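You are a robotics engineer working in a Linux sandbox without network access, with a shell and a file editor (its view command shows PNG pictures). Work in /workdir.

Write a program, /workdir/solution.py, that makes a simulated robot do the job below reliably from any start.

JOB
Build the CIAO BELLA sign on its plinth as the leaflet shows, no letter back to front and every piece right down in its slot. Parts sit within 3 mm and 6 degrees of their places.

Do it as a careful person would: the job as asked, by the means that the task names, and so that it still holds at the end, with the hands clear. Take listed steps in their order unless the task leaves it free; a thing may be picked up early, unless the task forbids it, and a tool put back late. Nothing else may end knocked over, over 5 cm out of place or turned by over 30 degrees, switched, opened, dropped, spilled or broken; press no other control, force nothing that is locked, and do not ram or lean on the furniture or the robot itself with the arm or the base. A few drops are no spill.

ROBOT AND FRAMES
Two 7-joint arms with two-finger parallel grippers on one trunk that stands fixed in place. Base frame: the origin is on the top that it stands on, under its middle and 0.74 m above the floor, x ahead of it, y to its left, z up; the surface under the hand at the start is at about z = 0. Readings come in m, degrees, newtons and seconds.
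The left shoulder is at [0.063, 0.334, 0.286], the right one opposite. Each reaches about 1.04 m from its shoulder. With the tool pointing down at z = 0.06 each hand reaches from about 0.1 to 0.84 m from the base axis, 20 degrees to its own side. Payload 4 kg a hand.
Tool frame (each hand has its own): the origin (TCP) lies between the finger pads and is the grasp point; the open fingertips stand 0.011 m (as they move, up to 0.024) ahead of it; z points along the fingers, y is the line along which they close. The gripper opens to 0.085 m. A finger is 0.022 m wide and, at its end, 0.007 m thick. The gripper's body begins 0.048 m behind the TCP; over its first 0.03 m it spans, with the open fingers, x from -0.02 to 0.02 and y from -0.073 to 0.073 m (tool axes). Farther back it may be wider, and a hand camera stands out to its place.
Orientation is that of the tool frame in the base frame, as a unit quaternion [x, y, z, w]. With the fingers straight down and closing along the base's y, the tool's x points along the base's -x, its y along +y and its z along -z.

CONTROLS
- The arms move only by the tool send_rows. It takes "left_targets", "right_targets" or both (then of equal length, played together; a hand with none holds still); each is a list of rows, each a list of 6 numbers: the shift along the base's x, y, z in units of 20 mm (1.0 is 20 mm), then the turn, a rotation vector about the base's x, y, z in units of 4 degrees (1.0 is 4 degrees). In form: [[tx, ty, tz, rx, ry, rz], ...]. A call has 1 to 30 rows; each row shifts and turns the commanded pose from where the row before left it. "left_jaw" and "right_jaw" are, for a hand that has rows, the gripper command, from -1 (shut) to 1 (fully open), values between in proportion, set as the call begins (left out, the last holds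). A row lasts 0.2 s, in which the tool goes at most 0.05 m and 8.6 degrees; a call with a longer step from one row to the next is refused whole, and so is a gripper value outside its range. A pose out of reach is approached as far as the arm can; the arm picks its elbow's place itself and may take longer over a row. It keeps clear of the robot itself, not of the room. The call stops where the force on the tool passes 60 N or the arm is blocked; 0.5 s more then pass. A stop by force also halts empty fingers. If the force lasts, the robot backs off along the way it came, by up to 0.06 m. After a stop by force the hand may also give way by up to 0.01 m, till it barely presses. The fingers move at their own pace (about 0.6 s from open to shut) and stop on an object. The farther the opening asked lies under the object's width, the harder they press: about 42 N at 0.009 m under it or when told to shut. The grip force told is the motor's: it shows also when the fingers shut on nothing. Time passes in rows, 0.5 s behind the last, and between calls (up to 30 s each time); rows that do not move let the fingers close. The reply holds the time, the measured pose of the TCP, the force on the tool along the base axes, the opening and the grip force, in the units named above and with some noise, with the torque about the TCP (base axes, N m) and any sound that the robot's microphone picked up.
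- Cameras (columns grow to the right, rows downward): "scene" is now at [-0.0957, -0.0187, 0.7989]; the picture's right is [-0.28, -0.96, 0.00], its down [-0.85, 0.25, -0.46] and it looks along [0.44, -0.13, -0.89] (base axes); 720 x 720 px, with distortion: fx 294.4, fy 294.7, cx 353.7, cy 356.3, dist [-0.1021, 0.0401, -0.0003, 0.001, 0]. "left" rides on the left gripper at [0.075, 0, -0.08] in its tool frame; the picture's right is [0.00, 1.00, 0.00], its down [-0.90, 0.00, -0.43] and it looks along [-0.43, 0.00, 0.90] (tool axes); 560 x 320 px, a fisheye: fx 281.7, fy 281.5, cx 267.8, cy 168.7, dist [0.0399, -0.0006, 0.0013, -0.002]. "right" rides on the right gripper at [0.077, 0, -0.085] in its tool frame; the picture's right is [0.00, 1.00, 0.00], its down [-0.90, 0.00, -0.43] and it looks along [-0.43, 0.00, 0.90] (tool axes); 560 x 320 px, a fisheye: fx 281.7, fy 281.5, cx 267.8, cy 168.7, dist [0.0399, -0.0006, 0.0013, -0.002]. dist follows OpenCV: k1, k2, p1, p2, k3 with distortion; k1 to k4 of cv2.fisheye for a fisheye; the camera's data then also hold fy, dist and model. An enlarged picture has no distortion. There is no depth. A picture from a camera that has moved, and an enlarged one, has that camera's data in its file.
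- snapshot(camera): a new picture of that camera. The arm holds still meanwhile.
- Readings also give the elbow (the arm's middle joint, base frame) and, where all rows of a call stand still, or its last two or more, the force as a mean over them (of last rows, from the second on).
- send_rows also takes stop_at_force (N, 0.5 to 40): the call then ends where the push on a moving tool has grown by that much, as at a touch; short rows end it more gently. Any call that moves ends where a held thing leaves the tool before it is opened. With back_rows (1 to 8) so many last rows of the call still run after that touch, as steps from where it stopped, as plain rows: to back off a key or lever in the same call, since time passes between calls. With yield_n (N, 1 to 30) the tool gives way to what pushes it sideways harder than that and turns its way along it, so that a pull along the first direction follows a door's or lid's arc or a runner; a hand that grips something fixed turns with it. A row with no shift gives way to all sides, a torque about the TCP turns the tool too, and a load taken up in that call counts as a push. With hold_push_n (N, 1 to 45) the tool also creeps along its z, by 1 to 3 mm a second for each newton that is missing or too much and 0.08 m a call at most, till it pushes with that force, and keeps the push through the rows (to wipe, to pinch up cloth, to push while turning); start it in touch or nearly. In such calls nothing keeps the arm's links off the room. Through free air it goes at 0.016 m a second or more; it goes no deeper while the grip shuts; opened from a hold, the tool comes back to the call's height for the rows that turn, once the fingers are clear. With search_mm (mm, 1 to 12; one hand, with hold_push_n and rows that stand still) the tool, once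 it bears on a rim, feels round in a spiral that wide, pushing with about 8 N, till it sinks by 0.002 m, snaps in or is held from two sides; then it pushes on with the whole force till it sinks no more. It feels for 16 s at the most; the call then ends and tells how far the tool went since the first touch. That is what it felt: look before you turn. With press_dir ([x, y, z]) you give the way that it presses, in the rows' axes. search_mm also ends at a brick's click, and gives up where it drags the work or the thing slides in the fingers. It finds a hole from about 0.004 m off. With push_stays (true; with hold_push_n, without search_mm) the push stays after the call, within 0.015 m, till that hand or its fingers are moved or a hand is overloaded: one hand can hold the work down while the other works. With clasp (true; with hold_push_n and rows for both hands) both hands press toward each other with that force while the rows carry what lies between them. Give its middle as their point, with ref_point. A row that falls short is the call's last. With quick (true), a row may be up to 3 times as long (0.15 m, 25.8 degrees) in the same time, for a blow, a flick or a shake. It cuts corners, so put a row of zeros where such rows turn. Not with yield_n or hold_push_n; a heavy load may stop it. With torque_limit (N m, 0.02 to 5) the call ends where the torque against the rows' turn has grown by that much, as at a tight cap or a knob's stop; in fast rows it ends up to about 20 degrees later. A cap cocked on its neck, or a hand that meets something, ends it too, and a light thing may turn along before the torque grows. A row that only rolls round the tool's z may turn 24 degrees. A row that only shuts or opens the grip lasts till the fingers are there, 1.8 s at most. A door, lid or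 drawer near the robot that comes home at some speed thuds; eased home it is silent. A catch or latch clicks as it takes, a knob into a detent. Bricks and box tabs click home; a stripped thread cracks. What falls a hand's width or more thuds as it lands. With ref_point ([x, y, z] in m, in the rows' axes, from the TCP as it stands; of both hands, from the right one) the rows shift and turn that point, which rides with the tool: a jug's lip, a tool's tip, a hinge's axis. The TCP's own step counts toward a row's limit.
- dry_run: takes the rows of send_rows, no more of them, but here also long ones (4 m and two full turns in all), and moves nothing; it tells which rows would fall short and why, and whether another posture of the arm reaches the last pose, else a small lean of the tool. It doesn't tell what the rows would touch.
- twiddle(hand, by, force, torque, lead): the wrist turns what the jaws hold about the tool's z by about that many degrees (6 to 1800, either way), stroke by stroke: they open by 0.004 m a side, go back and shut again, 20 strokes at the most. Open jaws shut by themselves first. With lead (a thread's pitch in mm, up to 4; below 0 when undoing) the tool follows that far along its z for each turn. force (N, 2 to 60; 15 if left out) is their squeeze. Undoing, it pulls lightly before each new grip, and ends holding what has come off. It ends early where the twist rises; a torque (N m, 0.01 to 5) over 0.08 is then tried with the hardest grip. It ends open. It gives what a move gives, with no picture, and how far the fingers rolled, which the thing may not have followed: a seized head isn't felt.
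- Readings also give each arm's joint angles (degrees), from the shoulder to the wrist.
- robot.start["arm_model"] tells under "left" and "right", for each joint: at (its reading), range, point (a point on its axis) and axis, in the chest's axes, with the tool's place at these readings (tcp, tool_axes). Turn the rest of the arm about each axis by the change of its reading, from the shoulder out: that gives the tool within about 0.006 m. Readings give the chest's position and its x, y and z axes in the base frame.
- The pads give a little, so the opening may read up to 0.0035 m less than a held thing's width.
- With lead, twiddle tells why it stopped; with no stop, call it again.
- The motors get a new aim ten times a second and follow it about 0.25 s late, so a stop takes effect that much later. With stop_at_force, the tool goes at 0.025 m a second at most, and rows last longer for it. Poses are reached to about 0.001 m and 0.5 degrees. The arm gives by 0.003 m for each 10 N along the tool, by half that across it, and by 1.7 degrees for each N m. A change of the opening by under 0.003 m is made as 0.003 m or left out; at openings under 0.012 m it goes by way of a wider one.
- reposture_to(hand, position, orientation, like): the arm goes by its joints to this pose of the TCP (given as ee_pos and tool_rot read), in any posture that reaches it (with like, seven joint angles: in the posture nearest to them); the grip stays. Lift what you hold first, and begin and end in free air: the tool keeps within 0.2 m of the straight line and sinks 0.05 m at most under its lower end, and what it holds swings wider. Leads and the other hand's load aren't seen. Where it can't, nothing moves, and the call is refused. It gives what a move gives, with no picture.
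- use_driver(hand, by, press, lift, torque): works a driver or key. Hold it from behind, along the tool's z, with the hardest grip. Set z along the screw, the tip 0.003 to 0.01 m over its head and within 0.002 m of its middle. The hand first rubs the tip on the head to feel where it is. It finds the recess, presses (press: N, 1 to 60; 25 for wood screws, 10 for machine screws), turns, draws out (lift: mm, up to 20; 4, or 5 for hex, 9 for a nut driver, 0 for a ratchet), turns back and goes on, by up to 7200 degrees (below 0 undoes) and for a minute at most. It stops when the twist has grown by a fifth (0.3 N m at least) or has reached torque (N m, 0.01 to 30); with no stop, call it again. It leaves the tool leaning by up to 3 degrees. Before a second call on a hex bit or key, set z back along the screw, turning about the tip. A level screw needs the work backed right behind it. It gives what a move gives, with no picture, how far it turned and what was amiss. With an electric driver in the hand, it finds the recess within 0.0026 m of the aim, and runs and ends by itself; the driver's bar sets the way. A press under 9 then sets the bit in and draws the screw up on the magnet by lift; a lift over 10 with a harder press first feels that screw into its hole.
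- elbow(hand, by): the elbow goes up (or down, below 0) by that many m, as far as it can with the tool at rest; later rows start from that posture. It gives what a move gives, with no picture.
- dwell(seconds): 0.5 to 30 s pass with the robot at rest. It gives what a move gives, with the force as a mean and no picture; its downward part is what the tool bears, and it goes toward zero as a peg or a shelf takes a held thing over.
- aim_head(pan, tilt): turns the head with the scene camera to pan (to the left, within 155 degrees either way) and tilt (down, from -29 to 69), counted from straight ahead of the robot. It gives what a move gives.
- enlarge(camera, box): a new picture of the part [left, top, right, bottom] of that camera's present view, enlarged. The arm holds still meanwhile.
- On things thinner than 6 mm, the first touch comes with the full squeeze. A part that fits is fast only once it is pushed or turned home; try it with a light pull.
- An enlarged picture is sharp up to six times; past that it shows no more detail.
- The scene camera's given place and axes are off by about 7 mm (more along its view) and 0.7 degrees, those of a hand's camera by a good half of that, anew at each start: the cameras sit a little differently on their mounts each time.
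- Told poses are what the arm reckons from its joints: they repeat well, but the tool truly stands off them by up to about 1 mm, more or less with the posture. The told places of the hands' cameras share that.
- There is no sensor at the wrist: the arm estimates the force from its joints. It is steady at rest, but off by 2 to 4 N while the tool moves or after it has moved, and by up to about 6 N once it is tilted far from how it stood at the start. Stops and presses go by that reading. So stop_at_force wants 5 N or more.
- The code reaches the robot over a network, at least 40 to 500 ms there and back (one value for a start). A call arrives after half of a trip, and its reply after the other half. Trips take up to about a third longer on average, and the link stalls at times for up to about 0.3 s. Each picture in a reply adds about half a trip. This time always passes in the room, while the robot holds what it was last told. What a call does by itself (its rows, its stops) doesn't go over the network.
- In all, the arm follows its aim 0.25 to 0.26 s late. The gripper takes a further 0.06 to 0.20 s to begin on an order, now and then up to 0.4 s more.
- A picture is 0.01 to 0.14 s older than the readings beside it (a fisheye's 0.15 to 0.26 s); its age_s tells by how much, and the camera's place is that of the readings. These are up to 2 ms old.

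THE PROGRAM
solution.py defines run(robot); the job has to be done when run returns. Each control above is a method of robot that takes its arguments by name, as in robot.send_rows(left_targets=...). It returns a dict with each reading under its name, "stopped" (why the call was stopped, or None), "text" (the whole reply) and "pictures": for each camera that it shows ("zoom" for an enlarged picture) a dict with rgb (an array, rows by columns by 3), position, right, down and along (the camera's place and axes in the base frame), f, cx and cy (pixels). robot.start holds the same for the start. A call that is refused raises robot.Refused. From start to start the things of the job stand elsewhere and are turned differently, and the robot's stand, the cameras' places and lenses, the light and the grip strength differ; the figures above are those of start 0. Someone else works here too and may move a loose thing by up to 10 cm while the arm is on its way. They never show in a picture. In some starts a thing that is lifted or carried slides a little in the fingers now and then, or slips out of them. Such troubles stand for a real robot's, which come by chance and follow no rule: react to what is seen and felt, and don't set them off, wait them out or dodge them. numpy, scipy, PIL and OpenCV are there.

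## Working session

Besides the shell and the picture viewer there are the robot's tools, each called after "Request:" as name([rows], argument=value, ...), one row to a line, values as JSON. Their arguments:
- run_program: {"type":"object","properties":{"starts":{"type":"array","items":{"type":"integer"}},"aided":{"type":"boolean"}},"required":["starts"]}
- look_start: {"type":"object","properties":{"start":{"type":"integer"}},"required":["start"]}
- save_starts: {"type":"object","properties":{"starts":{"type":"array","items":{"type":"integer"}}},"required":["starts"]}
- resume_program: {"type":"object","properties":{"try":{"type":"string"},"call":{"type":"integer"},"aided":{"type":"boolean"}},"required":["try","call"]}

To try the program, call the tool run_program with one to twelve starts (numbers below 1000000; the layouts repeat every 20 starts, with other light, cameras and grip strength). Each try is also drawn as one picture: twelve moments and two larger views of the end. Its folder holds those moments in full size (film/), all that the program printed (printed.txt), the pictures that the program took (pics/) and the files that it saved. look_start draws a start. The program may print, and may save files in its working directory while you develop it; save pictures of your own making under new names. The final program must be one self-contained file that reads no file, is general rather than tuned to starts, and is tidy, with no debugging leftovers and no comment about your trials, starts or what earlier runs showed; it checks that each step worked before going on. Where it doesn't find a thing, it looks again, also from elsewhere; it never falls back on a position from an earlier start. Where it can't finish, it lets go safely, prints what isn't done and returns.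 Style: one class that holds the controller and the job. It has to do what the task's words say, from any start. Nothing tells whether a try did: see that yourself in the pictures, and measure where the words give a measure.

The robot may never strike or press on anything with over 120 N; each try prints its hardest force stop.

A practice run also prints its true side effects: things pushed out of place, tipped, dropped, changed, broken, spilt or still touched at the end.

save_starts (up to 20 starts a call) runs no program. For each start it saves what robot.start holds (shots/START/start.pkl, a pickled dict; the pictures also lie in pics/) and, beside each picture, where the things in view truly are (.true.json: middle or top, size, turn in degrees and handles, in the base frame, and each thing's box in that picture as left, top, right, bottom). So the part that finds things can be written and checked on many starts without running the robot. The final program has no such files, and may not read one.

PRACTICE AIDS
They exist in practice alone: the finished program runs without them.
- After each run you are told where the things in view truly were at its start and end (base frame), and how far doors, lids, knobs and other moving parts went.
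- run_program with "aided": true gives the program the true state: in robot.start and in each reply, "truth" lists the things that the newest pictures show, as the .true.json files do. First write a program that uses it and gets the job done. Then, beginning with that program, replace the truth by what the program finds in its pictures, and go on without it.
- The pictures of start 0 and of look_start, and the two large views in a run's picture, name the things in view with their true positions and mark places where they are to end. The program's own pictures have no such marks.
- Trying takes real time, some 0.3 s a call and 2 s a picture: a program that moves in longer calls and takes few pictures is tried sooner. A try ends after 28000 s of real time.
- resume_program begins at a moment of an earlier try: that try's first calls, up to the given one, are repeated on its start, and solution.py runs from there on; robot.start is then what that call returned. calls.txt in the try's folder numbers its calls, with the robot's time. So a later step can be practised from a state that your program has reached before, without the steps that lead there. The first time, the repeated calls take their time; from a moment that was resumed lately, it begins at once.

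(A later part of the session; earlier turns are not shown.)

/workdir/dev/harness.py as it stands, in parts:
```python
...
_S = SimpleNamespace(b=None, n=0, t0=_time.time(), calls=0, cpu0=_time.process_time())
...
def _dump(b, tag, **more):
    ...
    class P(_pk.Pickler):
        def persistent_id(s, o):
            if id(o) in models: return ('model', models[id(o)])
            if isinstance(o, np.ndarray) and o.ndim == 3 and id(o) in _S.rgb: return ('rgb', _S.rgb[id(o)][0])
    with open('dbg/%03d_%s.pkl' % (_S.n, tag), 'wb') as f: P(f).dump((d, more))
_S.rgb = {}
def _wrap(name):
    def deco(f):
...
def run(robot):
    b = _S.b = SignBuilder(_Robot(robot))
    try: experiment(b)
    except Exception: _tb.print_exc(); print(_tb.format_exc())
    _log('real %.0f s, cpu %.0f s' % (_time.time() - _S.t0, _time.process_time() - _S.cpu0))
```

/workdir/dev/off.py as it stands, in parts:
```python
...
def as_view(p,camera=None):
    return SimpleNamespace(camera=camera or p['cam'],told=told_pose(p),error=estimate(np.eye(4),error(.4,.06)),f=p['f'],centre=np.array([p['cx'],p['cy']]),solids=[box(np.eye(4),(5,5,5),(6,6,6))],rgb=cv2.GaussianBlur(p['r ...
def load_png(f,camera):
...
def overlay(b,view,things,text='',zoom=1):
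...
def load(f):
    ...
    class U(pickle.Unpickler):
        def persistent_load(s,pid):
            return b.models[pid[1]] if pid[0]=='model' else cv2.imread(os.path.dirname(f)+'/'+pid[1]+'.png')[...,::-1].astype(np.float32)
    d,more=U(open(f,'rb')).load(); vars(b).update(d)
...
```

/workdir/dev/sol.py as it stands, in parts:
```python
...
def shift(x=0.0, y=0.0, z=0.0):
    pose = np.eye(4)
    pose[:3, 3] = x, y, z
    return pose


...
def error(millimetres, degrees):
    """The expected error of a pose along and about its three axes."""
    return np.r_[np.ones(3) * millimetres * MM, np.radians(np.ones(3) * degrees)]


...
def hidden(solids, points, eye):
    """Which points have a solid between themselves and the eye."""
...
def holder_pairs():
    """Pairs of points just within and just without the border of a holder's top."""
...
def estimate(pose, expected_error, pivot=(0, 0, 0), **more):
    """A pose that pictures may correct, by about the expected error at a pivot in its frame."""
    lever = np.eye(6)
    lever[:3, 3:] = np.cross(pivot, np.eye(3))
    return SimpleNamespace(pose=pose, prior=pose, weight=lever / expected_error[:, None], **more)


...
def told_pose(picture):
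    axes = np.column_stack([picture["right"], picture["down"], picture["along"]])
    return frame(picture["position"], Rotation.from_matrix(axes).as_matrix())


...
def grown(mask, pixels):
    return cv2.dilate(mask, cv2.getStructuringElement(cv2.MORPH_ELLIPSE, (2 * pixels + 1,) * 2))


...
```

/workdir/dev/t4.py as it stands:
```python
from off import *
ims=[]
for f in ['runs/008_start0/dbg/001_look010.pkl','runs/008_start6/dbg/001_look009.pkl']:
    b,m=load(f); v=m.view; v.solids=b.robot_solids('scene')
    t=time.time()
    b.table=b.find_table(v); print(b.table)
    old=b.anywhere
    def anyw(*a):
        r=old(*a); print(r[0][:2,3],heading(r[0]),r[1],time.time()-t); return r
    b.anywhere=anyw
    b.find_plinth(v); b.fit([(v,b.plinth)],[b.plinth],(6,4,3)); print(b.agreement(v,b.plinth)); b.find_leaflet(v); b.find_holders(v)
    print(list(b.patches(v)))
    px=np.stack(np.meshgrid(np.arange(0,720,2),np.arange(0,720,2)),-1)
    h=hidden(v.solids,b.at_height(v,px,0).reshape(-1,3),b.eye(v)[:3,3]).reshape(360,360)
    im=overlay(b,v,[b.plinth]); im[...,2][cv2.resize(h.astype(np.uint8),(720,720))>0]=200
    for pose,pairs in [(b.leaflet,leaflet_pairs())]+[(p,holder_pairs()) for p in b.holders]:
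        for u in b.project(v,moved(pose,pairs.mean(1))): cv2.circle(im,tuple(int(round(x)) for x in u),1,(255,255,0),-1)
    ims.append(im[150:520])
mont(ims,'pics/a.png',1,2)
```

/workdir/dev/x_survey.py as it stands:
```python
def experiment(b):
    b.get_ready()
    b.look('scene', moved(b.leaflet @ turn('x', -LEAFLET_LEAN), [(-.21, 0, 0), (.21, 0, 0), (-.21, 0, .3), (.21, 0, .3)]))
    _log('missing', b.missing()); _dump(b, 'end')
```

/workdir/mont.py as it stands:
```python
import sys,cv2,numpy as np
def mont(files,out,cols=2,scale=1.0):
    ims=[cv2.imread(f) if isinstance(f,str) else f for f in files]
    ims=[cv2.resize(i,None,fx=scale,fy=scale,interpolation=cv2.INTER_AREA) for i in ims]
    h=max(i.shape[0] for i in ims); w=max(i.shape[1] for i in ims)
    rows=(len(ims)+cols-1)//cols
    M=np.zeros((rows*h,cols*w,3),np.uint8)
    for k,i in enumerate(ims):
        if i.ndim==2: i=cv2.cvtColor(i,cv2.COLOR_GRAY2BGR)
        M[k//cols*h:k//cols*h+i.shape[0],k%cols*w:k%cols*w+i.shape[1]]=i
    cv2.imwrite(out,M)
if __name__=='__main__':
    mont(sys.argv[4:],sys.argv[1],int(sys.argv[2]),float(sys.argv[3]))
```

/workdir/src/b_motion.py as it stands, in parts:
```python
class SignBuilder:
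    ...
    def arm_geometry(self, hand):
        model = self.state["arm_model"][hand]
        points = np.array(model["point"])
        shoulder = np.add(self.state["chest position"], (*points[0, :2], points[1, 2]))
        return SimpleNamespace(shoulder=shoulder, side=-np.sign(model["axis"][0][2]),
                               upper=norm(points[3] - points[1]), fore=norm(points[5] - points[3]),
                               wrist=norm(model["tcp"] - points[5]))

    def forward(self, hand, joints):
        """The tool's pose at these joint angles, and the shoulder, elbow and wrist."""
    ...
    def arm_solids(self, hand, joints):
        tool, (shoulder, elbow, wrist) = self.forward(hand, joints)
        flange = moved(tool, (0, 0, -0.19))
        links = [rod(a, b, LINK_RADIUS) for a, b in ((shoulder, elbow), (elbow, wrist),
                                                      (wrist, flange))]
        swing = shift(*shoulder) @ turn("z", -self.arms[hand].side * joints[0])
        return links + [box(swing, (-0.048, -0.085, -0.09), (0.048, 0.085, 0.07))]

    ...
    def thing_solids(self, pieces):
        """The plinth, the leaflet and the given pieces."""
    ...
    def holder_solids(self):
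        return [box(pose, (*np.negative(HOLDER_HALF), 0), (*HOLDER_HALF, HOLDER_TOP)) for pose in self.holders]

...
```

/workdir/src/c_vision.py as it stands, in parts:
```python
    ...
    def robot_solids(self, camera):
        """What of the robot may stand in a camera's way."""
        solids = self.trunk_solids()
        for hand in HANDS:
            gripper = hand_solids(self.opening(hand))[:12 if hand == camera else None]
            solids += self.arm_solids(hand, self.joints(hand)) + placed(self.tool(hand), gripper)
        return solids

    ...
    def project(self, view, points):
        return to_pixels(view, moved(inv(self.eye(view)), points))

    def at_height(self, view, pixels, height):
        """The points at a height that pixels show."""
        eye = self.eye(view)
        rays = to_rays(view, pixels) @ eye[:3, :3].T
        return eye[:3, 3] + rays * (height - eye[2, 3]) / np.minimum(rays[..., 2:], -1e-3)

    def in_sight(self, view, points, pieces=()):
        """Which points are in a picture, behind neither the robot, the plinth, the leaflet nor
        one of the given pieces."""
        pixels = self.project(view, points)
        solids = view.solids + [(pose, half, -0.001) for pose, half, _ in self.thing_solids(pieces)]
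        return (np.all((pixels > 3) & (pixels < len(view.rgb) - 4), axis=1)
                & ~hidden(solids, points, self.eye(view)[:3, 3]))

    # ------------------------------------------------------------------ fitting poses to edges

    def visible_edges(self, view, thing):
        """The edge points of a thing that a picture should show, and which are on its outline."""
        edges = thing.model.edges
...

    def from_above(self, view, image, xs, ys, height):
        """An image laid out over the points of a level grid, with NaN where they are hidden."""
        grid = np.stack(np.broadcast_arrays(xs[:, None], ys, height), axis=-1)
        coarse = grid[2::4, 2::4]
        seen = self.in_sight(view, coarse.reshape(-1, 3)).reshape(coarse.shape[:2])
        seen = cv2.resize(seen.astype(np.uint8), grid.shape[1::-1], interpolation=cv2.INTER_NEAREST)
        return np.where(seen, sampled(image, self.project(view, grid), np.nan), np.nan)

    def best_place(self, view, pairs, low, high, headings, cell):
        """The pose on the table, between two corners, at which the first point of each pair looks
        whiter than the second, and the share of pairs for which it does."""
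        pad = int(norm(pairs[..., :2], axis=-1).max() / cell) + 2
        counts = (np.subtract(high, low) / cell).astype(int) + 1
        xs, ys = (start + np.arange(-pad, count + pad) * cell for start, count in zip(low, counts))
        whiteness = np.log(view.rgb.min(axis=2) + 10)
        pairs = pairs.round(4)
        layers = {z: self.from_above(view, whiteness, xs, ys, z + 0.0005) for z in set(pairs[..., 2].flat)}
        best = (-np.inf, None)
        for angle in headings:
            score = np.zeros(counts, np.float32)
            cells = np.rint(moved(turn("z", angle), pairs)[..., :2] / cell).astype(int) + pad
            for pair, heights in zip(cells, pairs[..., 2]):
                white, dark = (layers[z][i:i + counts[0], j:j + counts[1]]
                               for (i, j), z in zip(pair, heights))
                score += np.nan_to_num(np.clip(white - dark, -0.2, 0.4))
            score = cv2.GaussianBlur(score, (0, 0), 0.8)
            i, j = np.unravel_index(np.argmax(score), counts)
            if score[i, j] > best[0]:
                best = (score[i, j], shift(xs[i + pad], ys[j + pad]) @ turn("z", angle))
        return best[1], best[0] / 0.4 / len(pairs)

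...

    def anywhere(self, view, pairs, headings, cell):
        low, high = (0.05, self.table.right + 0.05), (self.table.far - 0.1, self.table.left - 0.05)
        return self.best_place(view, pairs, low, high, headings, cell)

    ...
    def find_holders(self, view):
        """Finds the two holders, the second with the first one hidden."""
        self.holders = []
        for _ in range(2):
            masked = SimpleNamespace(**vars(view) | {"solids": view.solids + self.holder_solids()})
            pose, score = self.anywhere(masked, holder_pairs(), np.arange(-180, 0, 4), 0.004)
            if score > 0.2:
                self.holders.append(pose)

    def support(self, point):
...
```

View /workdir/pics/a.png

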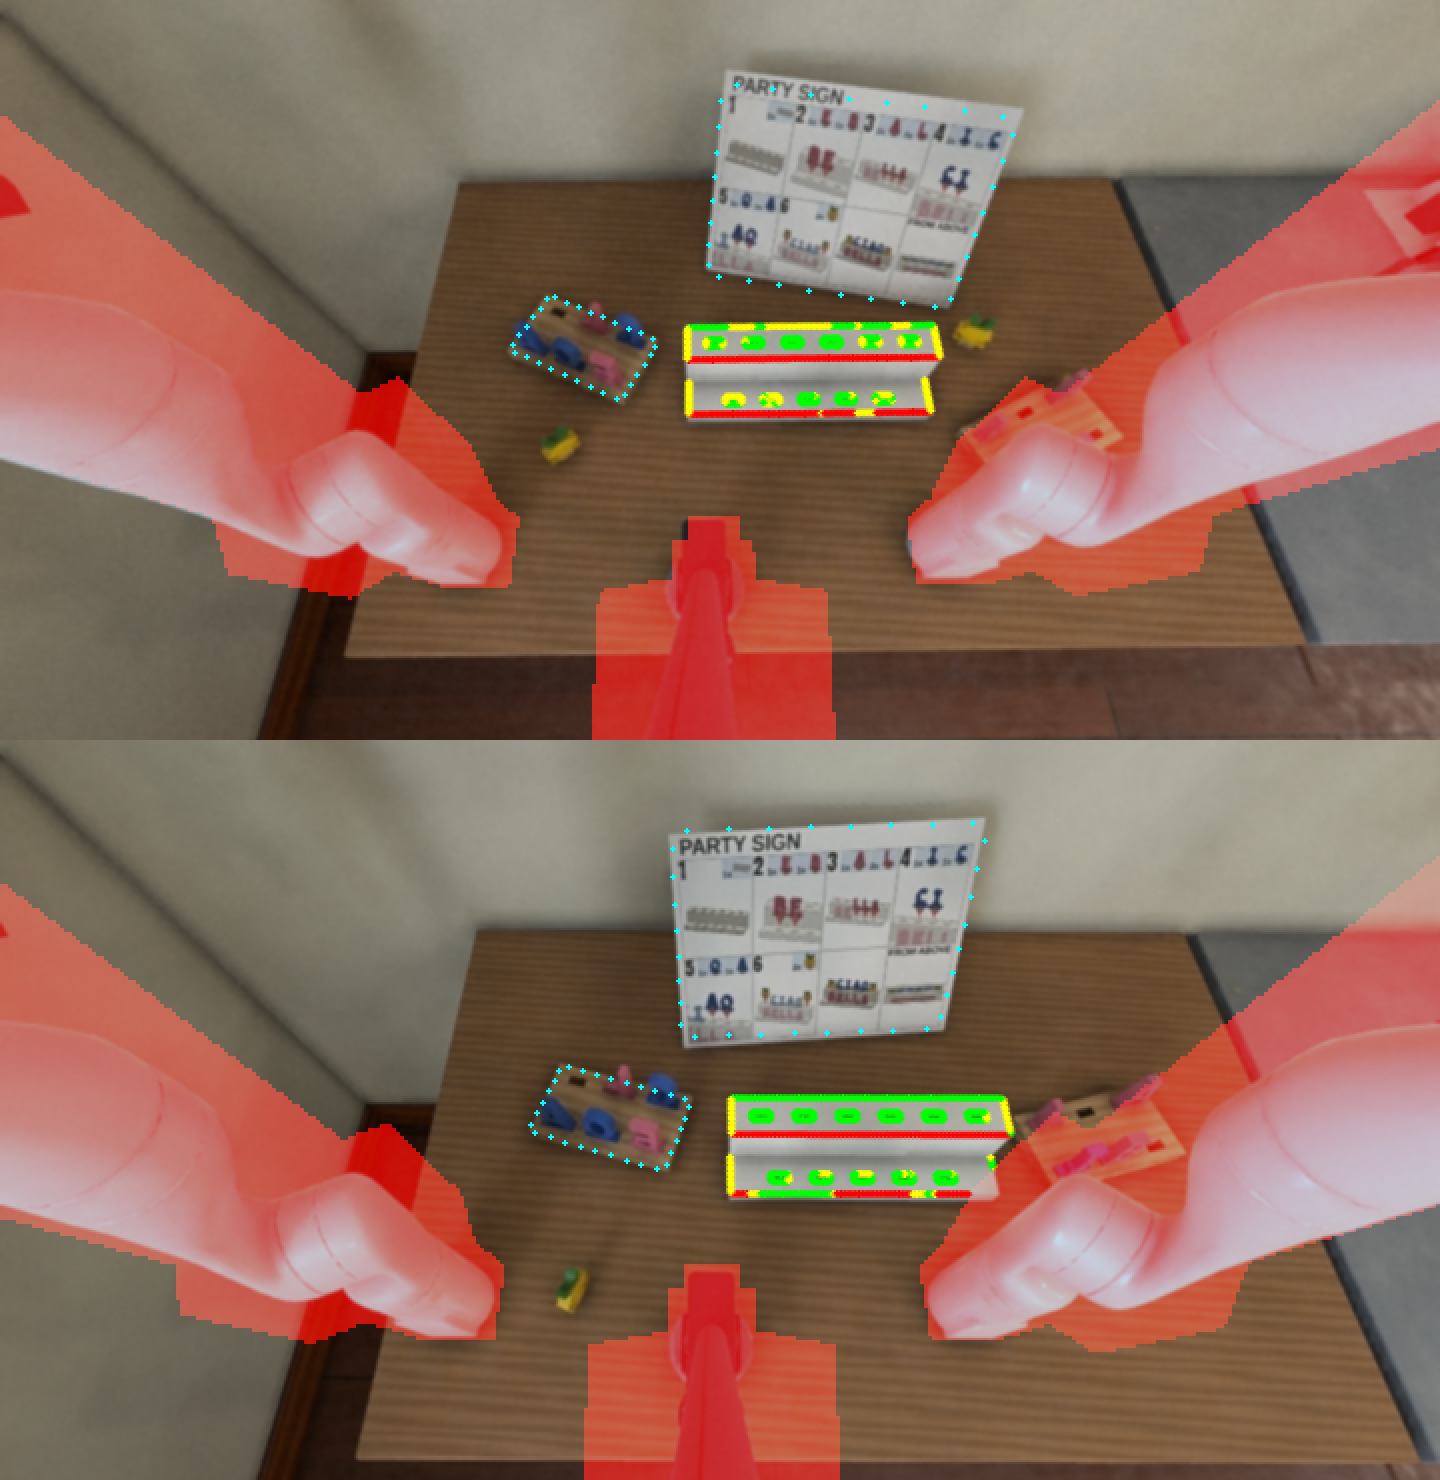

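```bash
cd /workdir && python3 - <<'EOF'
s=open('/workdir/src/b_motion.py').read()
s=s.replace("(-0.048, -0.085, -0.09), (0.048, 0.085, 0.07)","(-0.046, -0.075, -0.09), (0.046, 0.075, 0.05)")
open('/workdir/src/b_motion.py','w').write(s)
s=open('/workdir/src/c_vision.py').read()
i=s.index('    def in_sight'); j=s.index('    # ------------------------------------------------------------------ fitting')
s=s[:i]+'''    def in_sight(self, view, points, pieces=()):
        """Which points are in a picture, behind neither the robot, the plinth, the leaflet nor
        one of the given pieces. The robot has no colour, so it is not where the picture has."""
        pixels, eye = self.project(view, points), self.eye(view)[:3, 3]
        seen = np.all((pixels > 3) & (pixels < len(view.rgb) - 4), axis=1)
        columns, rows = pixels.clip(0, len(view.rgb) - 1).round().astype(int).T
        grey = seen & (view.grey[rows, columns] > 0)
        seen[grey] = ~hidden(view.solids, points[grey], eye)
        things = [(pose, half, -0.001) for pose, half, _ in self.thing_solids(pieces)]
        return seen & ~hidden(things, points, eye) if things else seen

'''+s[j:]
s=s.replace('''        return SimpleNamespace(
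            camera=camera, told=told_pose(picture), error=estimate(np.eye(4), error(0.4, 0.06)),
            f=picture["f"], centre=np.array([picture["cx"], picture["cy"]]), solids=self.robot_solids(camera),
            rgb=cv2.GaussianBlur(picture["rgb"].astype(np.float32), (0, 0), 0.8))
''','''        rgb = cv2.GaussianBlur(picture["rgb"].astype(np.float32), (0, 0), 0.8)
        return SimpleNamespace(
            camera=camera, told=told_pose(picture), error=estimate(np.eye(4), error(0.4, 0.06)),
            f=picture["f"], centre=np.array([picture["cx"], picture["cy"]]), rgb=rgb,
            grey=grown((rgb.min(axis=2) > 0.7 * rgb.max(axis=2) - 6).astype(np.uint8), 1),
            solids=self.robot_solids(camera))
''')
s=s.replace('''                score += np.nan_to_num(np.clip(white - dark, -0.2, 0.4))''','''                score += cv2.patchNaNs(white - dark, 0).clip(-0.2, 0.4)''')
s=s.replace('''    def from_above(self, view, image, xs, ys, height):
        """An image laid out over the points of a level grid, with NaN where they are hidden."""''','''    def from_above(self, view, image, xs, ys, height):
        """An image laid out over the points of a level grid, with NaN where they are hidden."""''')
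s=s.replace('''        coarse = grid[2::4, 2::4]
        seen = self.in_sight(view, coarse''','''        coarse = grid[1::3, 1::3]
        seen = self.in_sight(view, coarse''')
s=s.replace('''            masked = SimpleNamespace(**vars(view) | {"solids": view.solids + self.holder_solids()})
            pose, score = self.anywhere(masked, holder_pairs(), np.arange(-180, 0, 4), 0.004)
            if score > 0.2:
                self.holders.append(pose)
''','''            pose, score = self.anywhere(view, holder_pairs(), np.arange(-180, 0, 4), 0.004)
            if score > 0.15:
                self.holders.append(pose)
''')
s=s.replace('''        things = [(pose, half, -0.001) for pose, half, _ in self.thing_solids(pieces)]''','''        things = [(pose, half, -0.001) for pose, half, _ in self.thing_solids(pieces)]''')
s=s.replace('''        best = (-np.inf, None)
        for angle in headings:''','''        places = np.stack(np.broadcast_arrays(xs[pad:-pad, None], ys[pad:-pad], 0), axis=-1)
        vacant = np.all([norm(places - pose[:3, 3], axis=2) > 0.125 for pose in taken], axis=0)
        best = (-np.inf, None)
        for angle in headings:''').replace("score = cv2.GaussianBlur(score, (0, 0), 0.8)","score = cv2.GaussianBlur(score, (0, 0), 0.8) * vacant").replace("shift(xs[i + pad], ys[j + pad])","shift(*places[i, j])")
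s=s.replace("def best_place(self, view, pairs, low, high, headings, cell):","def best_place(self, view, pairs, low, high, headings, cell, taken=()):")
s=s.replace("def anywhere(self, view, pairs, headings, cell):","def anywhere(self, view, pairs, headings, cell, taken=()):").replace("return self.best_place(view, pairs, low, high, headings, cell)","return self.best_place(view, pairs, low, high, headings, cell, taken)")
s=s.replace("np.arange(-180, 0, 4), 0.004)","np.arange(-180, 0, 4), 0.004, self.holders)")
s=s.replace('''        """Finds the two holders, the second with the first one hidden."""\n''','')
open('/workdir/src/c_vision.py','w').write(s)
s=open('/workdir/dev/off.py').read()
s=s.replace("rgb=cv2.GaussianBlur(p['rgb'].astype(np.float32),(0,0),.8))","rgb=cv2.GaussianBlur(p['rgb'].astype(np.float32),(0,0),.8),grey=np.ones(p['rgb'].shape[:2]))")
open('/workdir/dev/off.py','w').write(s)
s=open('/workdir/dev/t4.py').read()
s=s.replace("v.solids=b.robot_solids('scene')","v.solids=b.robot_solids('scene'); v.grey=grown((v.rgb.min(axis=2) > 0.7 * v.rgb.max(axis=2) - 6).astype(np.uint8), 1)")
s=s.replace("h=hidden(v.solids,b.at_height(v,px,0).reshape(-1,3),b.eye(v)[:3,3])","h=~b.in_sight(v,b.at_height(v,px,0).reshape(-1,3))")
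open('/workdir/dev/t4.py','w').write(s)
s=open('/workdir/dev/harness.py').read()
s=s.replace("_tb.print_exc(); print(_tb.format_exc())","print(_tb.format_exc()[-900:])")
s=s.replace("""            if isinstance(o, np.ndarray) and o.ndim == 3 and id(o) in _S.rgb: return ('rgb', _S.rgb[id(o)][0])
""","""            if isinstance(o, np.ndarray) and o.ndim == 3 and id(o) in _S.rgb: return ('rgb', _S.rgb[id(o)][0])
            for v in _S.views:
                if o is v.grey: return ('grey', _S.rgb[id(v.rgb)][0])
""")
open('/workdir/dev/harness.py','w').write(s)
s=open('/workdir/dev/off.py').read()
s=s.replace("""            return b.models[pid[1]] if pid[0]=='model' else cv2.imread(os.path.dirname(f)+'/'+pid[1]+'.png')[...,::-1].astype(np.float32)""","""            if pid[0]=='model': return b.models[pid[1]]
            rgb=cv2.imread(os.path.dirname(f)+'/'+pid[1]+'.png')[...,::-1].astype(np.float32)
            return rgb if pid[0]=='rgb' else grown((rgb.min(axis=2) > 0.7 * rgb.max(axis=2) - 6).astype(np.uint8), 1)""")
open('/workdir/dev/off.py','w').write(s)
EOF
./build.sh dev dev/x_survey.py; python3 dev/t4.py
```

```text
namespace(far=np.float64(0.7899999999999996), left=np.float64(0.5800000000000016), right=np.float64(-0.7899999999999996))
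[ 0.317 -0.149] -90.0 0.966237 1.4168016910552979
0.575107296137339
[ 0.51 -0.2 ] -100.0 0.68633914 3.92690372467041
[0.386 0.208] -116.00000000000001 0.521359 4.308648109436035
[ 0.23 -0.5 ] -64.0 0.5127984 4.703895092010498
[('pink', array([0.415, 0.188, 0.05 ])), ('pink', array([0.323, 0.161, 0.05 ])), ('pink', array([ 0.308, -0.564,  0.05 ])), ('pink', array([ 0.231, -0.419,  0.05 ])), ('pink', array([ 0.212, -0.546,  0.05 ])), ('blue', array([0.396, 0.126, 0.05 ])), ('blue', array([0.359, 0.23 , 0.05 ])), ('yellow', array([ 0.404, -0.42 ,  0.03 ])), ('yellow', array([0.212, 0.224, 0.03 ]))]
namespace(far=np.float64(0.7199999999999996), left=np.float64(0.5400000000000016), right=np.float64(-0.8499999999999996))
[ 0.257 -0.212] -90.0 0.94092506 1.451848030090332
0.6973684210526315
[ 0.494 -0.164] -88.0 0.734521 3.429213523864746
[ 0.294 -0.568] -76.0 0.6553832 3.768132209777832
[0.326 0.148] -108.0 0.6330512 4.132762670516968
[('pink', array([0.359, 0.129, 0.05 ])), ('pink', array([ 0.351, -0.628,  0.05 ])), ('pink', array([ 0.312, -0.487,  0.05 ])), ('pink', array([0.284, 0.093, 0.05 ])), ('pink', array([ 0.258, -0.576,  0.05 ])), ('blue', array([0.352, 0.067, 0.05 ])), ('blue', array([0.313, 0.223, 0.05 ])), ('blue', array([0.3  , 0.162, 0.05 ])), ('blue', array([ 0.255, -0.537,  0.05 ])), ('yellow', array([0.074, 0.173, 0.03 ]))]
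```

Request:
run_program(starts=[0,6])

```text
start 0: the program ran to its end; ended at 332 s after 150 calls; force stops 0; side effects: none; picture: runs/009_start0/film.png
truly, at the start (base frame, m): pink b letter middle [0.184, -0.52, 0.046], turned -64.0 degrees; pink e letter middle [0.317, 0.147, 0.046], turned 65.0 degrees; pink l letter middle [0.221, -0.426, 0.046], turned -64.0 degrees; pink l letter middle [0.413, 0.177, 0.046], turned 65.0 degrees; pink a letter middle [0.281, -0.548, 0.046], turned -64.0 degrees; wooden lemon middle [0.387, -0.432, 0.036], turned -114.0 degrees; blue c letter middle [0.385, 0.115, 0.046], turned 65.0 degrees; blue i letter middle [0.154, -0.459, 0.046], turned -64.0 degrees; blue a letter middle [0.374, 0.27, 0.046], turned -115.0 degrees; blue o letter middle [0.345, 0.209, 0.046], turned -115.0 degrees; wooden lemon middle [0.202, 0.208, 0.036], turned -50.0 degrees; leaflet middle [0.593, -0.232, 0.133], turned -102.0 degrees; slotted letter holder middle [0.218, -0.504, 0.011], turned -64.0 degrees; stepped sign plinth middle [0.308, -0.16, 0.046], turned -90.0 degrees; slotted letter holder middle [0.379, 0.193, 0.011], turned -115.0 degrees
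truly, at the end (base frame, m): pink b letter middle [0.184, -0.52, 0.046], turned -64.0 degrees; pink e letter middle [0.317, 0.147, 0.046], turned 65.0 degrees; pink l letter middle [0.221, -0.426, 0.046], turned -64.0 degrees; pink l letter middle [0.413, 0.177, 0.046], turned 65.0 degrees; pink a letter middle [0.281, -0.548, 0.046], turned -64.0 degrees; wooden lemon middle [0.387, -0.432, 0.036], turned -114.0 degrees; blue c letter middle [0.385, 0.115, 0.046], turned 65.0 degrees; blue i letter middle [0.154, -0.459, 0.046], turned -64.0 degrees; blue a letter middle [0.374, 0.27, 0.046], turned -115.0 degrees; blue o letter middle [0.345, 0.209, 0.046], turned -115.0 degrees; wooden lemon middle [0.202, 0.208, 0.036], turned -50.0 degrees; slotted letter holder middle [0.218, -0.504, 0.011], turned -64.0 degrees; square yellow bottle middle [0.369, -1.035, 0.05], turned -82.0 degrees
 rec left 105 [0.309 0.152 0.05 ] pink E h65 d0.20 | pink E h-115 d0.24 | pink B h-115 d0.24
[105 222s]   + pink E? (311.8 155.3 21.6 h64.8 l0.3) d0.20 s1.00
[105 222s]   rec left 105 [0.341 0.223 0.05 ] blue O h67 d0.28 | blue C h66 d0.29 | blue A h71 d0.33
[105 222s]   + blue O? (340.4 218.7 21.9 h67.3 l0.5) d0.28 s0.96
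[105 222s]   rec left 105 [0.202 0.209 0.03 ] yellow lemon h130 d0.26
[105 222s]   + yellow lemon (195.6 215.3 17.7 h130.3 l0.4) d0.26 s1.00
[108 232s] reposture left True [ 23. -23.  40. 134.  17.  74.   7.] -> [-35. -14.   0. 132.   6.  70.  33.]
[112 240s] reposture left True [-14. -11. -53. 126. -16.  69. -31.] -> [ 50.  -7.   0. 127.  -8.  66. -46.]
[113 240s]   forget yellow lemon (195.6 215.3 17.7 h130.3 l0.4) d0.26 s1.00
[114 240s]   rec left 114 [0.193 0.205 0.03 ] yellow lemon h131 d0.30
[114 240s]   + yellow lemon (192.8 206.7 17.3 h130.7 l0.5) d0.30 s1.00
[117 252s] reposture left True [ -8.  -2.  56.  99.   2.  82. -47.] -> [-65.   0.   0.  98.   0.  82. -46.]
[120 262s] reposture right True [ 13.   1. -45. 121.  -8.  64. -54.] -> [ 58.  -0.   0. 122.  -9.  64. -54.]
[133 289s]   forget pink L (418.0 186.7 21.8 h65.9 l0.4) d0.18 s0.92
[133 289s]   forget blue C? (378.4 287.2 23.5 h-119.2 l0.0) d0.52 s1.00
[133 289s]   forget pink E? (311.8 155.3 21.6 h64.8 l0.3) d0.20 s1.00
[133 289s]   forget blue O? (340.4 218.7 21.9 h67.3 l0.5) d0.28 s0.96
[134 289s]   rec left 134 [0.325 0.143 0.05 ] pink E h65 d0.12 | pink E h-114 d0.17 | pink B h64 d0.18
[134 289s]   + pink E? (327.0 148.3 19.5 h64.9 l0.2) d0.12 s1.00
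[134 289s]   rec left 134 [0.415 0.173 0.05 ] pink L h65 d0.20 | pink A h61 d0.65
[134 289s]   + pink L (423.6 178.9 22.7 h65.3 l0.8) d0.20 s1.00
[134 289s]   rec left 134 [0.359 0.212 0.05 ] blue O h65 d0.41 | blue C h65 d0.43 | blue C h-115 d0.48
[134 289s]   rec left 134 [0.359 0.212 0.05 ] blue I h-17 d0.77 | blue I h163 d0.83
[134 289s]   + blue O? (356.0 211.1 22.1 h65.1 l0.1) d0.41 s1.00
[135 289s]   rec left 135 [0.385 0.275 0.05 ] blue A h66 d0.16 | blue O h62 d0.33 | blue C h-118 d0.35
[135 289s]   + blue A (384.5 274.2 22.0 h65.6 l0.3) d0.16 s1.00
[140 311s] reposture right True [  1.  16. -49. 109.  23.  56. 120.] -> [ 41.  10.   0. 110.   8.  53. 135.]
[149 328s]   rec right 149 [ 0.273 -0.53   0.05 ] pink A h117 d0.05 | pink B h116 d0.39 | pink L h107 d0.60
[149 328s]   + pink A? (282.0 -546.1 24.6 h116.8 l0.2) d0.05 s0.34
[150 328s] missing Counter({'pink E': 1, 'blue O': 1})
[150 328s] real 385 s, cpu 70 s

start 6: the program ran to its end; ended at 90 s after 52 calls; force stops 0; side effects: none; picture: runs/009_start6/film.png
truly, at the start (base frame, m): pink b letter middle [0.26, -0.571, 0.046], turned -74.0 degrees; pink e letter middle [0.275, 0.091, 0.046], turned 75.0 degrees; pink l letter middle [0.314, -0.485, 0.046], turned -74.0 degrees; pink l letter middle [0.365, 0.137, 0.046], turned 75.0 degrees; pink a letter middle [0.351, -0.616, 0.046], turned -74.0 degrees; wooden lemon middle [0.082, -0.421, 0.036], turned -169.0 degrees; blue c letter middle [0.347, 0.071, 0.046], turned 75.0 degrees; blue i letter middle [0.242, -0.505, 0.046], turned -74.0 degrees; blue a letter middle [0.311, 0.222, 0.046], turned -105.0 degrees; blue o letter middle [0.293, 0.156, 0.046], turned -105.0 degrees; wooden lemon middle [0.068,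 0.175, 0.036], turned -20.0 degrees; leaflet middle [0.571, -0.157, 0.133], turned -85.0 degrees; slotted letter holder middle [0.296, -0.561, 0.011], turned -74.0 degrees; slotted letter holder middle [0.329, 0.147, 0.011], turned -105.0 degrees; stepped sign plinth middle [0.258, -0.21, 0.046], turned -90.0 degrees
truly, at the end (base frame, m): pink b letter middle [0.26, -0.571, 0.046], turned -74.0 degrees; pink e letter middle [0.275, 0.091, 0.046], turned 75.0 degrees; pink l letter middle [0.314, -0.485, 0.046], turned -74.0 degrees; pink l letter middle [0.365, 0.137, 0.046], turned 75.0 degrees; pink a letter middle [0.351, -0.616, 0.046], turned -74.0 degrees; wooden lemon middle [0.082, -0.421, 0.036], turned -169.0 degrees; blue c letter middle [0.347, 0.071, 0.046], turned 75.0 degrees; blue i letter middle [0.242, -0.505, 0.046], turned -74.0 degrees; blue a letter middle [0.311, 0.222, 0.046], turned -105.0 degrees; blue o letter middle [0.293, 0.156, 0.046], turned -105.0 degrees; wooden lemon middle [0.068, 0.175, 0.036], turned -20.0 degrees; slotted letter holder middle [0.296, -0.561, 0.011], turned -74.0 degrees
 61s]     s 0.83 [-0.  -0.   0.   0.   0.  -0.1] l 0.83 [-0.3 -0.4 -0.4  0.9 -0.3 -1.4] l 0.83 [ 0.9  0.4  0.7 -0.8  2.7  1.1] l 0.77 [-0.6  0.  -0.3 -0.2 -2.5  0.4] r 0.69 [ 0.  -0.3  0.2  0.9 -0.6  1.1] r 0.81 [ 0.1  0.2 -0.1 -0.2 -0.2  0.9] r 0.68 [-0.1  0.1 -0.1 -0.7  0.8 -2.1]
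[37 71s] reposture right True [ 21.  -9.  77. 100.   9.  83.  54.] -> [-65.   0.   0.  98.   0.  82.  65.]
[38 71s] survey (486.0 -164.0 0.0 h-84.0 l0.0) 0.76 (326.0 148.0 0.0 h-104.0 l0.0) 0.65 (302.0 -564.0 0.0 h-76.0 l0.0) 0.64
[39 71s]   rec scene 39 [0.359 0.131 0.05 ] pink L h76 d0.07 | pink B h76 d0.51 | pink A h76 d0.57
[39 71s]   + pink L (366.5 137.5 22.3 h75.8 l0.3) d0.07 s1.00
[40 71s]   rec scene 40 [ 0.36  -0.625  0.05 ] pink A h106 d0.06 | pink B h-73 d0.27 | pink B h107 d0.36
[40 71s]   + pink A (358.0 -623.0 20.0 h105.5 l0.1) d0.06 s1.00
[41 71s]   rec scene 41 [ 0.318 -0.482  0.05 ] pink L h-74 d0.15 | pink B h-74 d0.48 | pink E h-74 d0.49
[41 71s]   + pink L (319.8 -489.5 20.9 h-74.2 l0.2) d0.15 s1.00
[42 71s]   rec scene 42 [0.278 0.091 0.05 ] pink E h76 d0.11 | pink B h75 d0.21 | pink B h-106 d0.23
[42 71s]   + pink E (276.5 90.9 22.8 h75.8 l0.0) d0.11 s1.00
[43 71s]   rec scene 43 [ 0.266 -0.576  0.05 ] pink B h-74 d0.10 | pink A h105 d0.26 | pink E h-74 d0.27
[43 71s]   + pink B (264.8 -575.2 23.1 h-74.3 l0.1) d0.10 s0.92
[44 71s]   rec scene 44 [0.352 0.069 0.05 ] blue C h75 d0.08 | blue O h74 d0.28 | blue A h75 d0.43
[44 71s]   + blue C (350.1 71.6 20.9 h75.1 l0.3) d0.08 s1.00
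[45 71s]   rec scene 45 [0.312 0.225 0.05 ] blue A h75 d0.10 | blue C h-105 d0.45 | blue C h75 d0.46
[45 71s]   + blue A (312.5 223.8 20.8 h75.2 l0.2) d0.10 s1.00
[45 71s]   rec scene 45 [0.298 0.161 0.05 ] blue O h75 d0.08 | blue C h-105 d0.27 | blue C h75 d0.29
[45 71s]   + blue O (293.6 157.1 23.3 h75.4 l0.0) d0.08 s1.00
[46 71s]   rec scene 46 [ 0.244 -0.509  0.05 ] blue I h107 d0.16 | blue C h-69 d0.38 | blue O h119 d0.44
[46 71s]   + blue I (246.6 -509.2 22.7 h107.2 l0.1) d0.16 s0.80
[47 71s]   rec scene 47 [0.077 0.171 0.03 ] yellow lemon h160 d0.29
[47 71s]   + yellow lemon (67.2 174.9 18.1 h159.9 l0.1) d0.29 s1.00
[50 71s]   rec right 50 [ 0.319 -0.438  0.03 ] pink L h-74 d0.14 | pink E h-74 d0.38 | pink A h106 d0.47
[50 71s]   + pink L? (314.1 -478.8 22.4 h-73.7 l0.1) d0.14 s0.35
[51 71s]   rec right 51 [ 0.087 -0.416  0.03 ] yellow lemon h11 d0.26
[51 71s]   + yellow lemon (79.7 -418.4 20.1 h11.3 l0.0) d0.26 s1.00
[52 71s] missing Counter()
[52 71s] real 126 s, cpu 27 s
```

```bash
cd /workdir && head -24 runs/009_start0/printed.txt | cut -c1-420; head -12 runs/009_start6/printed.txt | cut -c1-420; cat > dev/v_cal.py <<'EOF'
from off import *
import glob
b,m=load(glob.glob(sys.argv[1]+'/dbg/*_cal.pkl')[0])
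mont([cv2.resize(overlay(b,v,[b.plinth],v.camera),(560,560)) for v in m.views],'pics/a.png',4,.85)
EOF
python3 dev/v_cal.py runs/009_start0
```

```text
[6 13s] reposture left True [-9. -2. 55. 99.  2. 82. 99.] -> [-65.   0.   0.  98.   0.  82. 100.]
[9 20s] reposture right True [ -15.   -2.   49.   99.    1.   82. -101.] -> [ -65.    0.    0.   98.    0.   82. -100.]
[11 20s] survey (317.0 -149.0 0.0 h-90.0 l0.0) 0.97 (522.0 -204.0 0.0 h-100.0 l0.0) 0.65 (386.0 212.0 0.0 h-112.0 l0.0) 0.54 (230.0 -500.0 0.0 h-64.0 l0.0) 0.50
[11 20s] table namespace(far=np.float64(0.7899999999999996), left=np.float64(0.5800000000000016), right=np.float64(-0.7899999999999996)) plinth (315.2 -149.2 4.5 h-89.5 l0.3)
[15 36s] reposture left True [ 60.  57. -45.  38.  43. 102.  39.] -> [72. 51.  0. 40.  8. 95. 52.]
[25 56s] reposture left True [  4.  -4.  66. 100.   4.  82.  96.] -> [-65.   0.   0.  98.   0.  82. 100.]
[35 76s] calibrated (309.0 -159.5 10.8 h-89.9 l0.1) left [-10.458   6.136 -12.141  -4.11    8.979   2.324] right [ -1.994   7.832 -14.513  -5.406  -3.31    3.925] scene [ 5.015 -2.033  2.846 -3.588  7.459  6.386]
[35 76s]     s 0.84 [ 0.  -0.   0.  -0.   0.1  0. ] l 0.45 [ 0.2 -0.1 -0.7  0.2  0.8  0.3] l 0.35 [-0.4  0.1  0.3 -0.3 -0.7 -0.9] l 0.44 [0.1 0.1 0.3 0.  0.  0.7] r 0.70 [-0.1  0.5  0.2 -0.6  0.1 -0.2] r 0.83 [ 0.2  0.   0.  -0.1  0.1  0.1] r 0.68 [-0.1 -0.4 -0.3  0.5 -0.3  0.2]
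[38 86s] reposture right True [-16.  -1.  49.  99.   1.  82.  62.] -> [-65.   0.   0.  98.   0.  82.  63.]
[39 86s] survey (518.0 -216.0 0.0 h-102.0 l0.0) 0.71 (382.0 196.0 0.0 h-116.0 l0.0) 0.60 (226.0 -512.0 0.0 h-64.0 l0.0) 0.49
[40 86s]   rec scene 40 [0.413 0.176 0.05 ] pink L h65 d0.12 | pink E h65 d0.47 | pink B h64 d0.49
[40 86s]   + pink L (419.4 179.4 22.7 h65.1 l0.1) d0.12 s1.00
[40 86s]   rec scene 40 [0.322 0.149 0.05 ] pink E h66 d0.09 | pink B h66 d0.22 | pink B h-115 d0.22
[40 86s]   + pink E (323.0 149.2 21.4 h65.8 l0.4) d0.09 s1.00
[41 86s]   rec scene 41 [ 0.305 -0.578  0.05 ] pink A h116 d0.12 | pink B h-62 d0.20 | pink B h117 d0.31
[41 86s]   + pink A (288.8 -555.8 21.9 h115.7 l0.1) d0.12 s1.00
[42 86s]   rec scene 42 [ 0.227 -0.431  0.05 ] pink L h-59 d0.26 | pink A h123 d0.48 | pink B h-58 d0.50
[42 86s]   + pink L (229.5 -431.1 20.9 h-59.2 l0.1) d0.26 s1.00
[43 86s]   rec scene 43 [ 0.207 -0.558  0.05 ] pink A h123 d0.17 | pink B h123 d0.21 | pink E h123 d0.22
[43 86s]   + pink A? (190.6 -529.3 22.1 h122.8 l0.1) d0.17 s0.17
[44 86s]   rec scene 44 [0.394 0.112 0.05 ] blue C h65 d0.12 | blue O h64 d0.32 | blue I h65 d0.44
[44 86s]   + blue C (391.2 117.1 21.8 h65.0 l0.3) d0.12 s1.00
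[44 86s]   rec scene 44 [0.354 0.214 0.05 ] blue O h65 d0.11 | blue C h-115 d0.33 | blue C h65 d0.34
[44 86s]   + blue O (350.1 211.2 24.0 h65.3 l0.1) d0.11 s1.00
[6 11s] reposture left True [-24.  -1.  41.  99.   1.  82. 100.] -> [-65.   0.   0.  98.   0.  82. 100.]
[10 12s] survey (257.0 -212.0 0.0 h-90.0 l0.0) 0.94 (494.0 -164.0 0.0 h-88.0 l0.0) 0.75 (294.0 -568.0 0.0 h-76.0 l0.0) 0.66 (326.0 148.0 0.0 h-108.0 l0.0) 0.65
[10 12s] table namespace(far=np.float64(0.7199999999999996), left=np.float64(0.5400000000000016), right=np.float64(-0.8499999999999996)) plinth (255.4 -212.5 4.3 h-90.4 l0.3)
[14 27s] reposture left True [ 57.  54. -46.  45.  33.  89.  38.] -> [72. 47.  0. 47. -3. 84. 54.]
[24 45s] reposture left True [ 13.  -7.  72. 100.   6.  82.  93.] -> [-65.   0.   0.  98.   0.  82. 100.]
[34 61s] calibrated (257.8 -209.6 7.1 h-89.7 l0.1) left [3.448 4.669 4.047 0.281 0.866 2.959] right [-1.935 -0.491 -1.53   3.436  1.981 -2.935] scene [-2.38  -1.559  4.267  0.148  1.01  -9.619]
[34 61s]     s 0.83 [-0.  -0.   0.   0.   0.  -0.1] l 0.83 [-0.3 -0.4 -0.4  0.9 -0.3 -1.4] l 0.83 [ 0.9  0.4  0.7 -0.8  2.7  1.1] l 0.77 [-0.6  0.  -0.3 -0.2 -2.5  0.4] r 0.69 [ 0.  -0.3  0.2  0.9 -0.6  1.1] r 0.81 [ 0.1  0.2 -0.1 -0.2 -0.2  0.9] r 0.68 [-0.1  0.1 -0.1 -0.7  0.8 -2.1]
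[37 71s] reposture right True [ 21.  -9.  77. 100.   9.  83.  54.] -> [-65.   0.   0.  98.   0.  82.  65.]
[38 71s] survey (486.0 -164.0 0.0 h-84.0 l0.0) 0.76 (326.0 148.0 0.0 h-104.0 l0.0) 0.65 (302.0 -564.0 0.0 h-76.0 l0.0) 0.64
[39 71s]   rec scene 39 [0.359 0.131 0.05 ] pink L h76 d0.07 | pink B h76 d0.51 | pink A h76 d0.57
[39 71s]   + pink L (366.5 137.5 22.3 h75.8 l0.3) d0.07 s1.00
[40 71s]   rec scene 40 [ 0.36  -0.625  0.05 ] pink A h106 d0.06 | pink B h-73 d0.27 | pink B h107 d0.36
```

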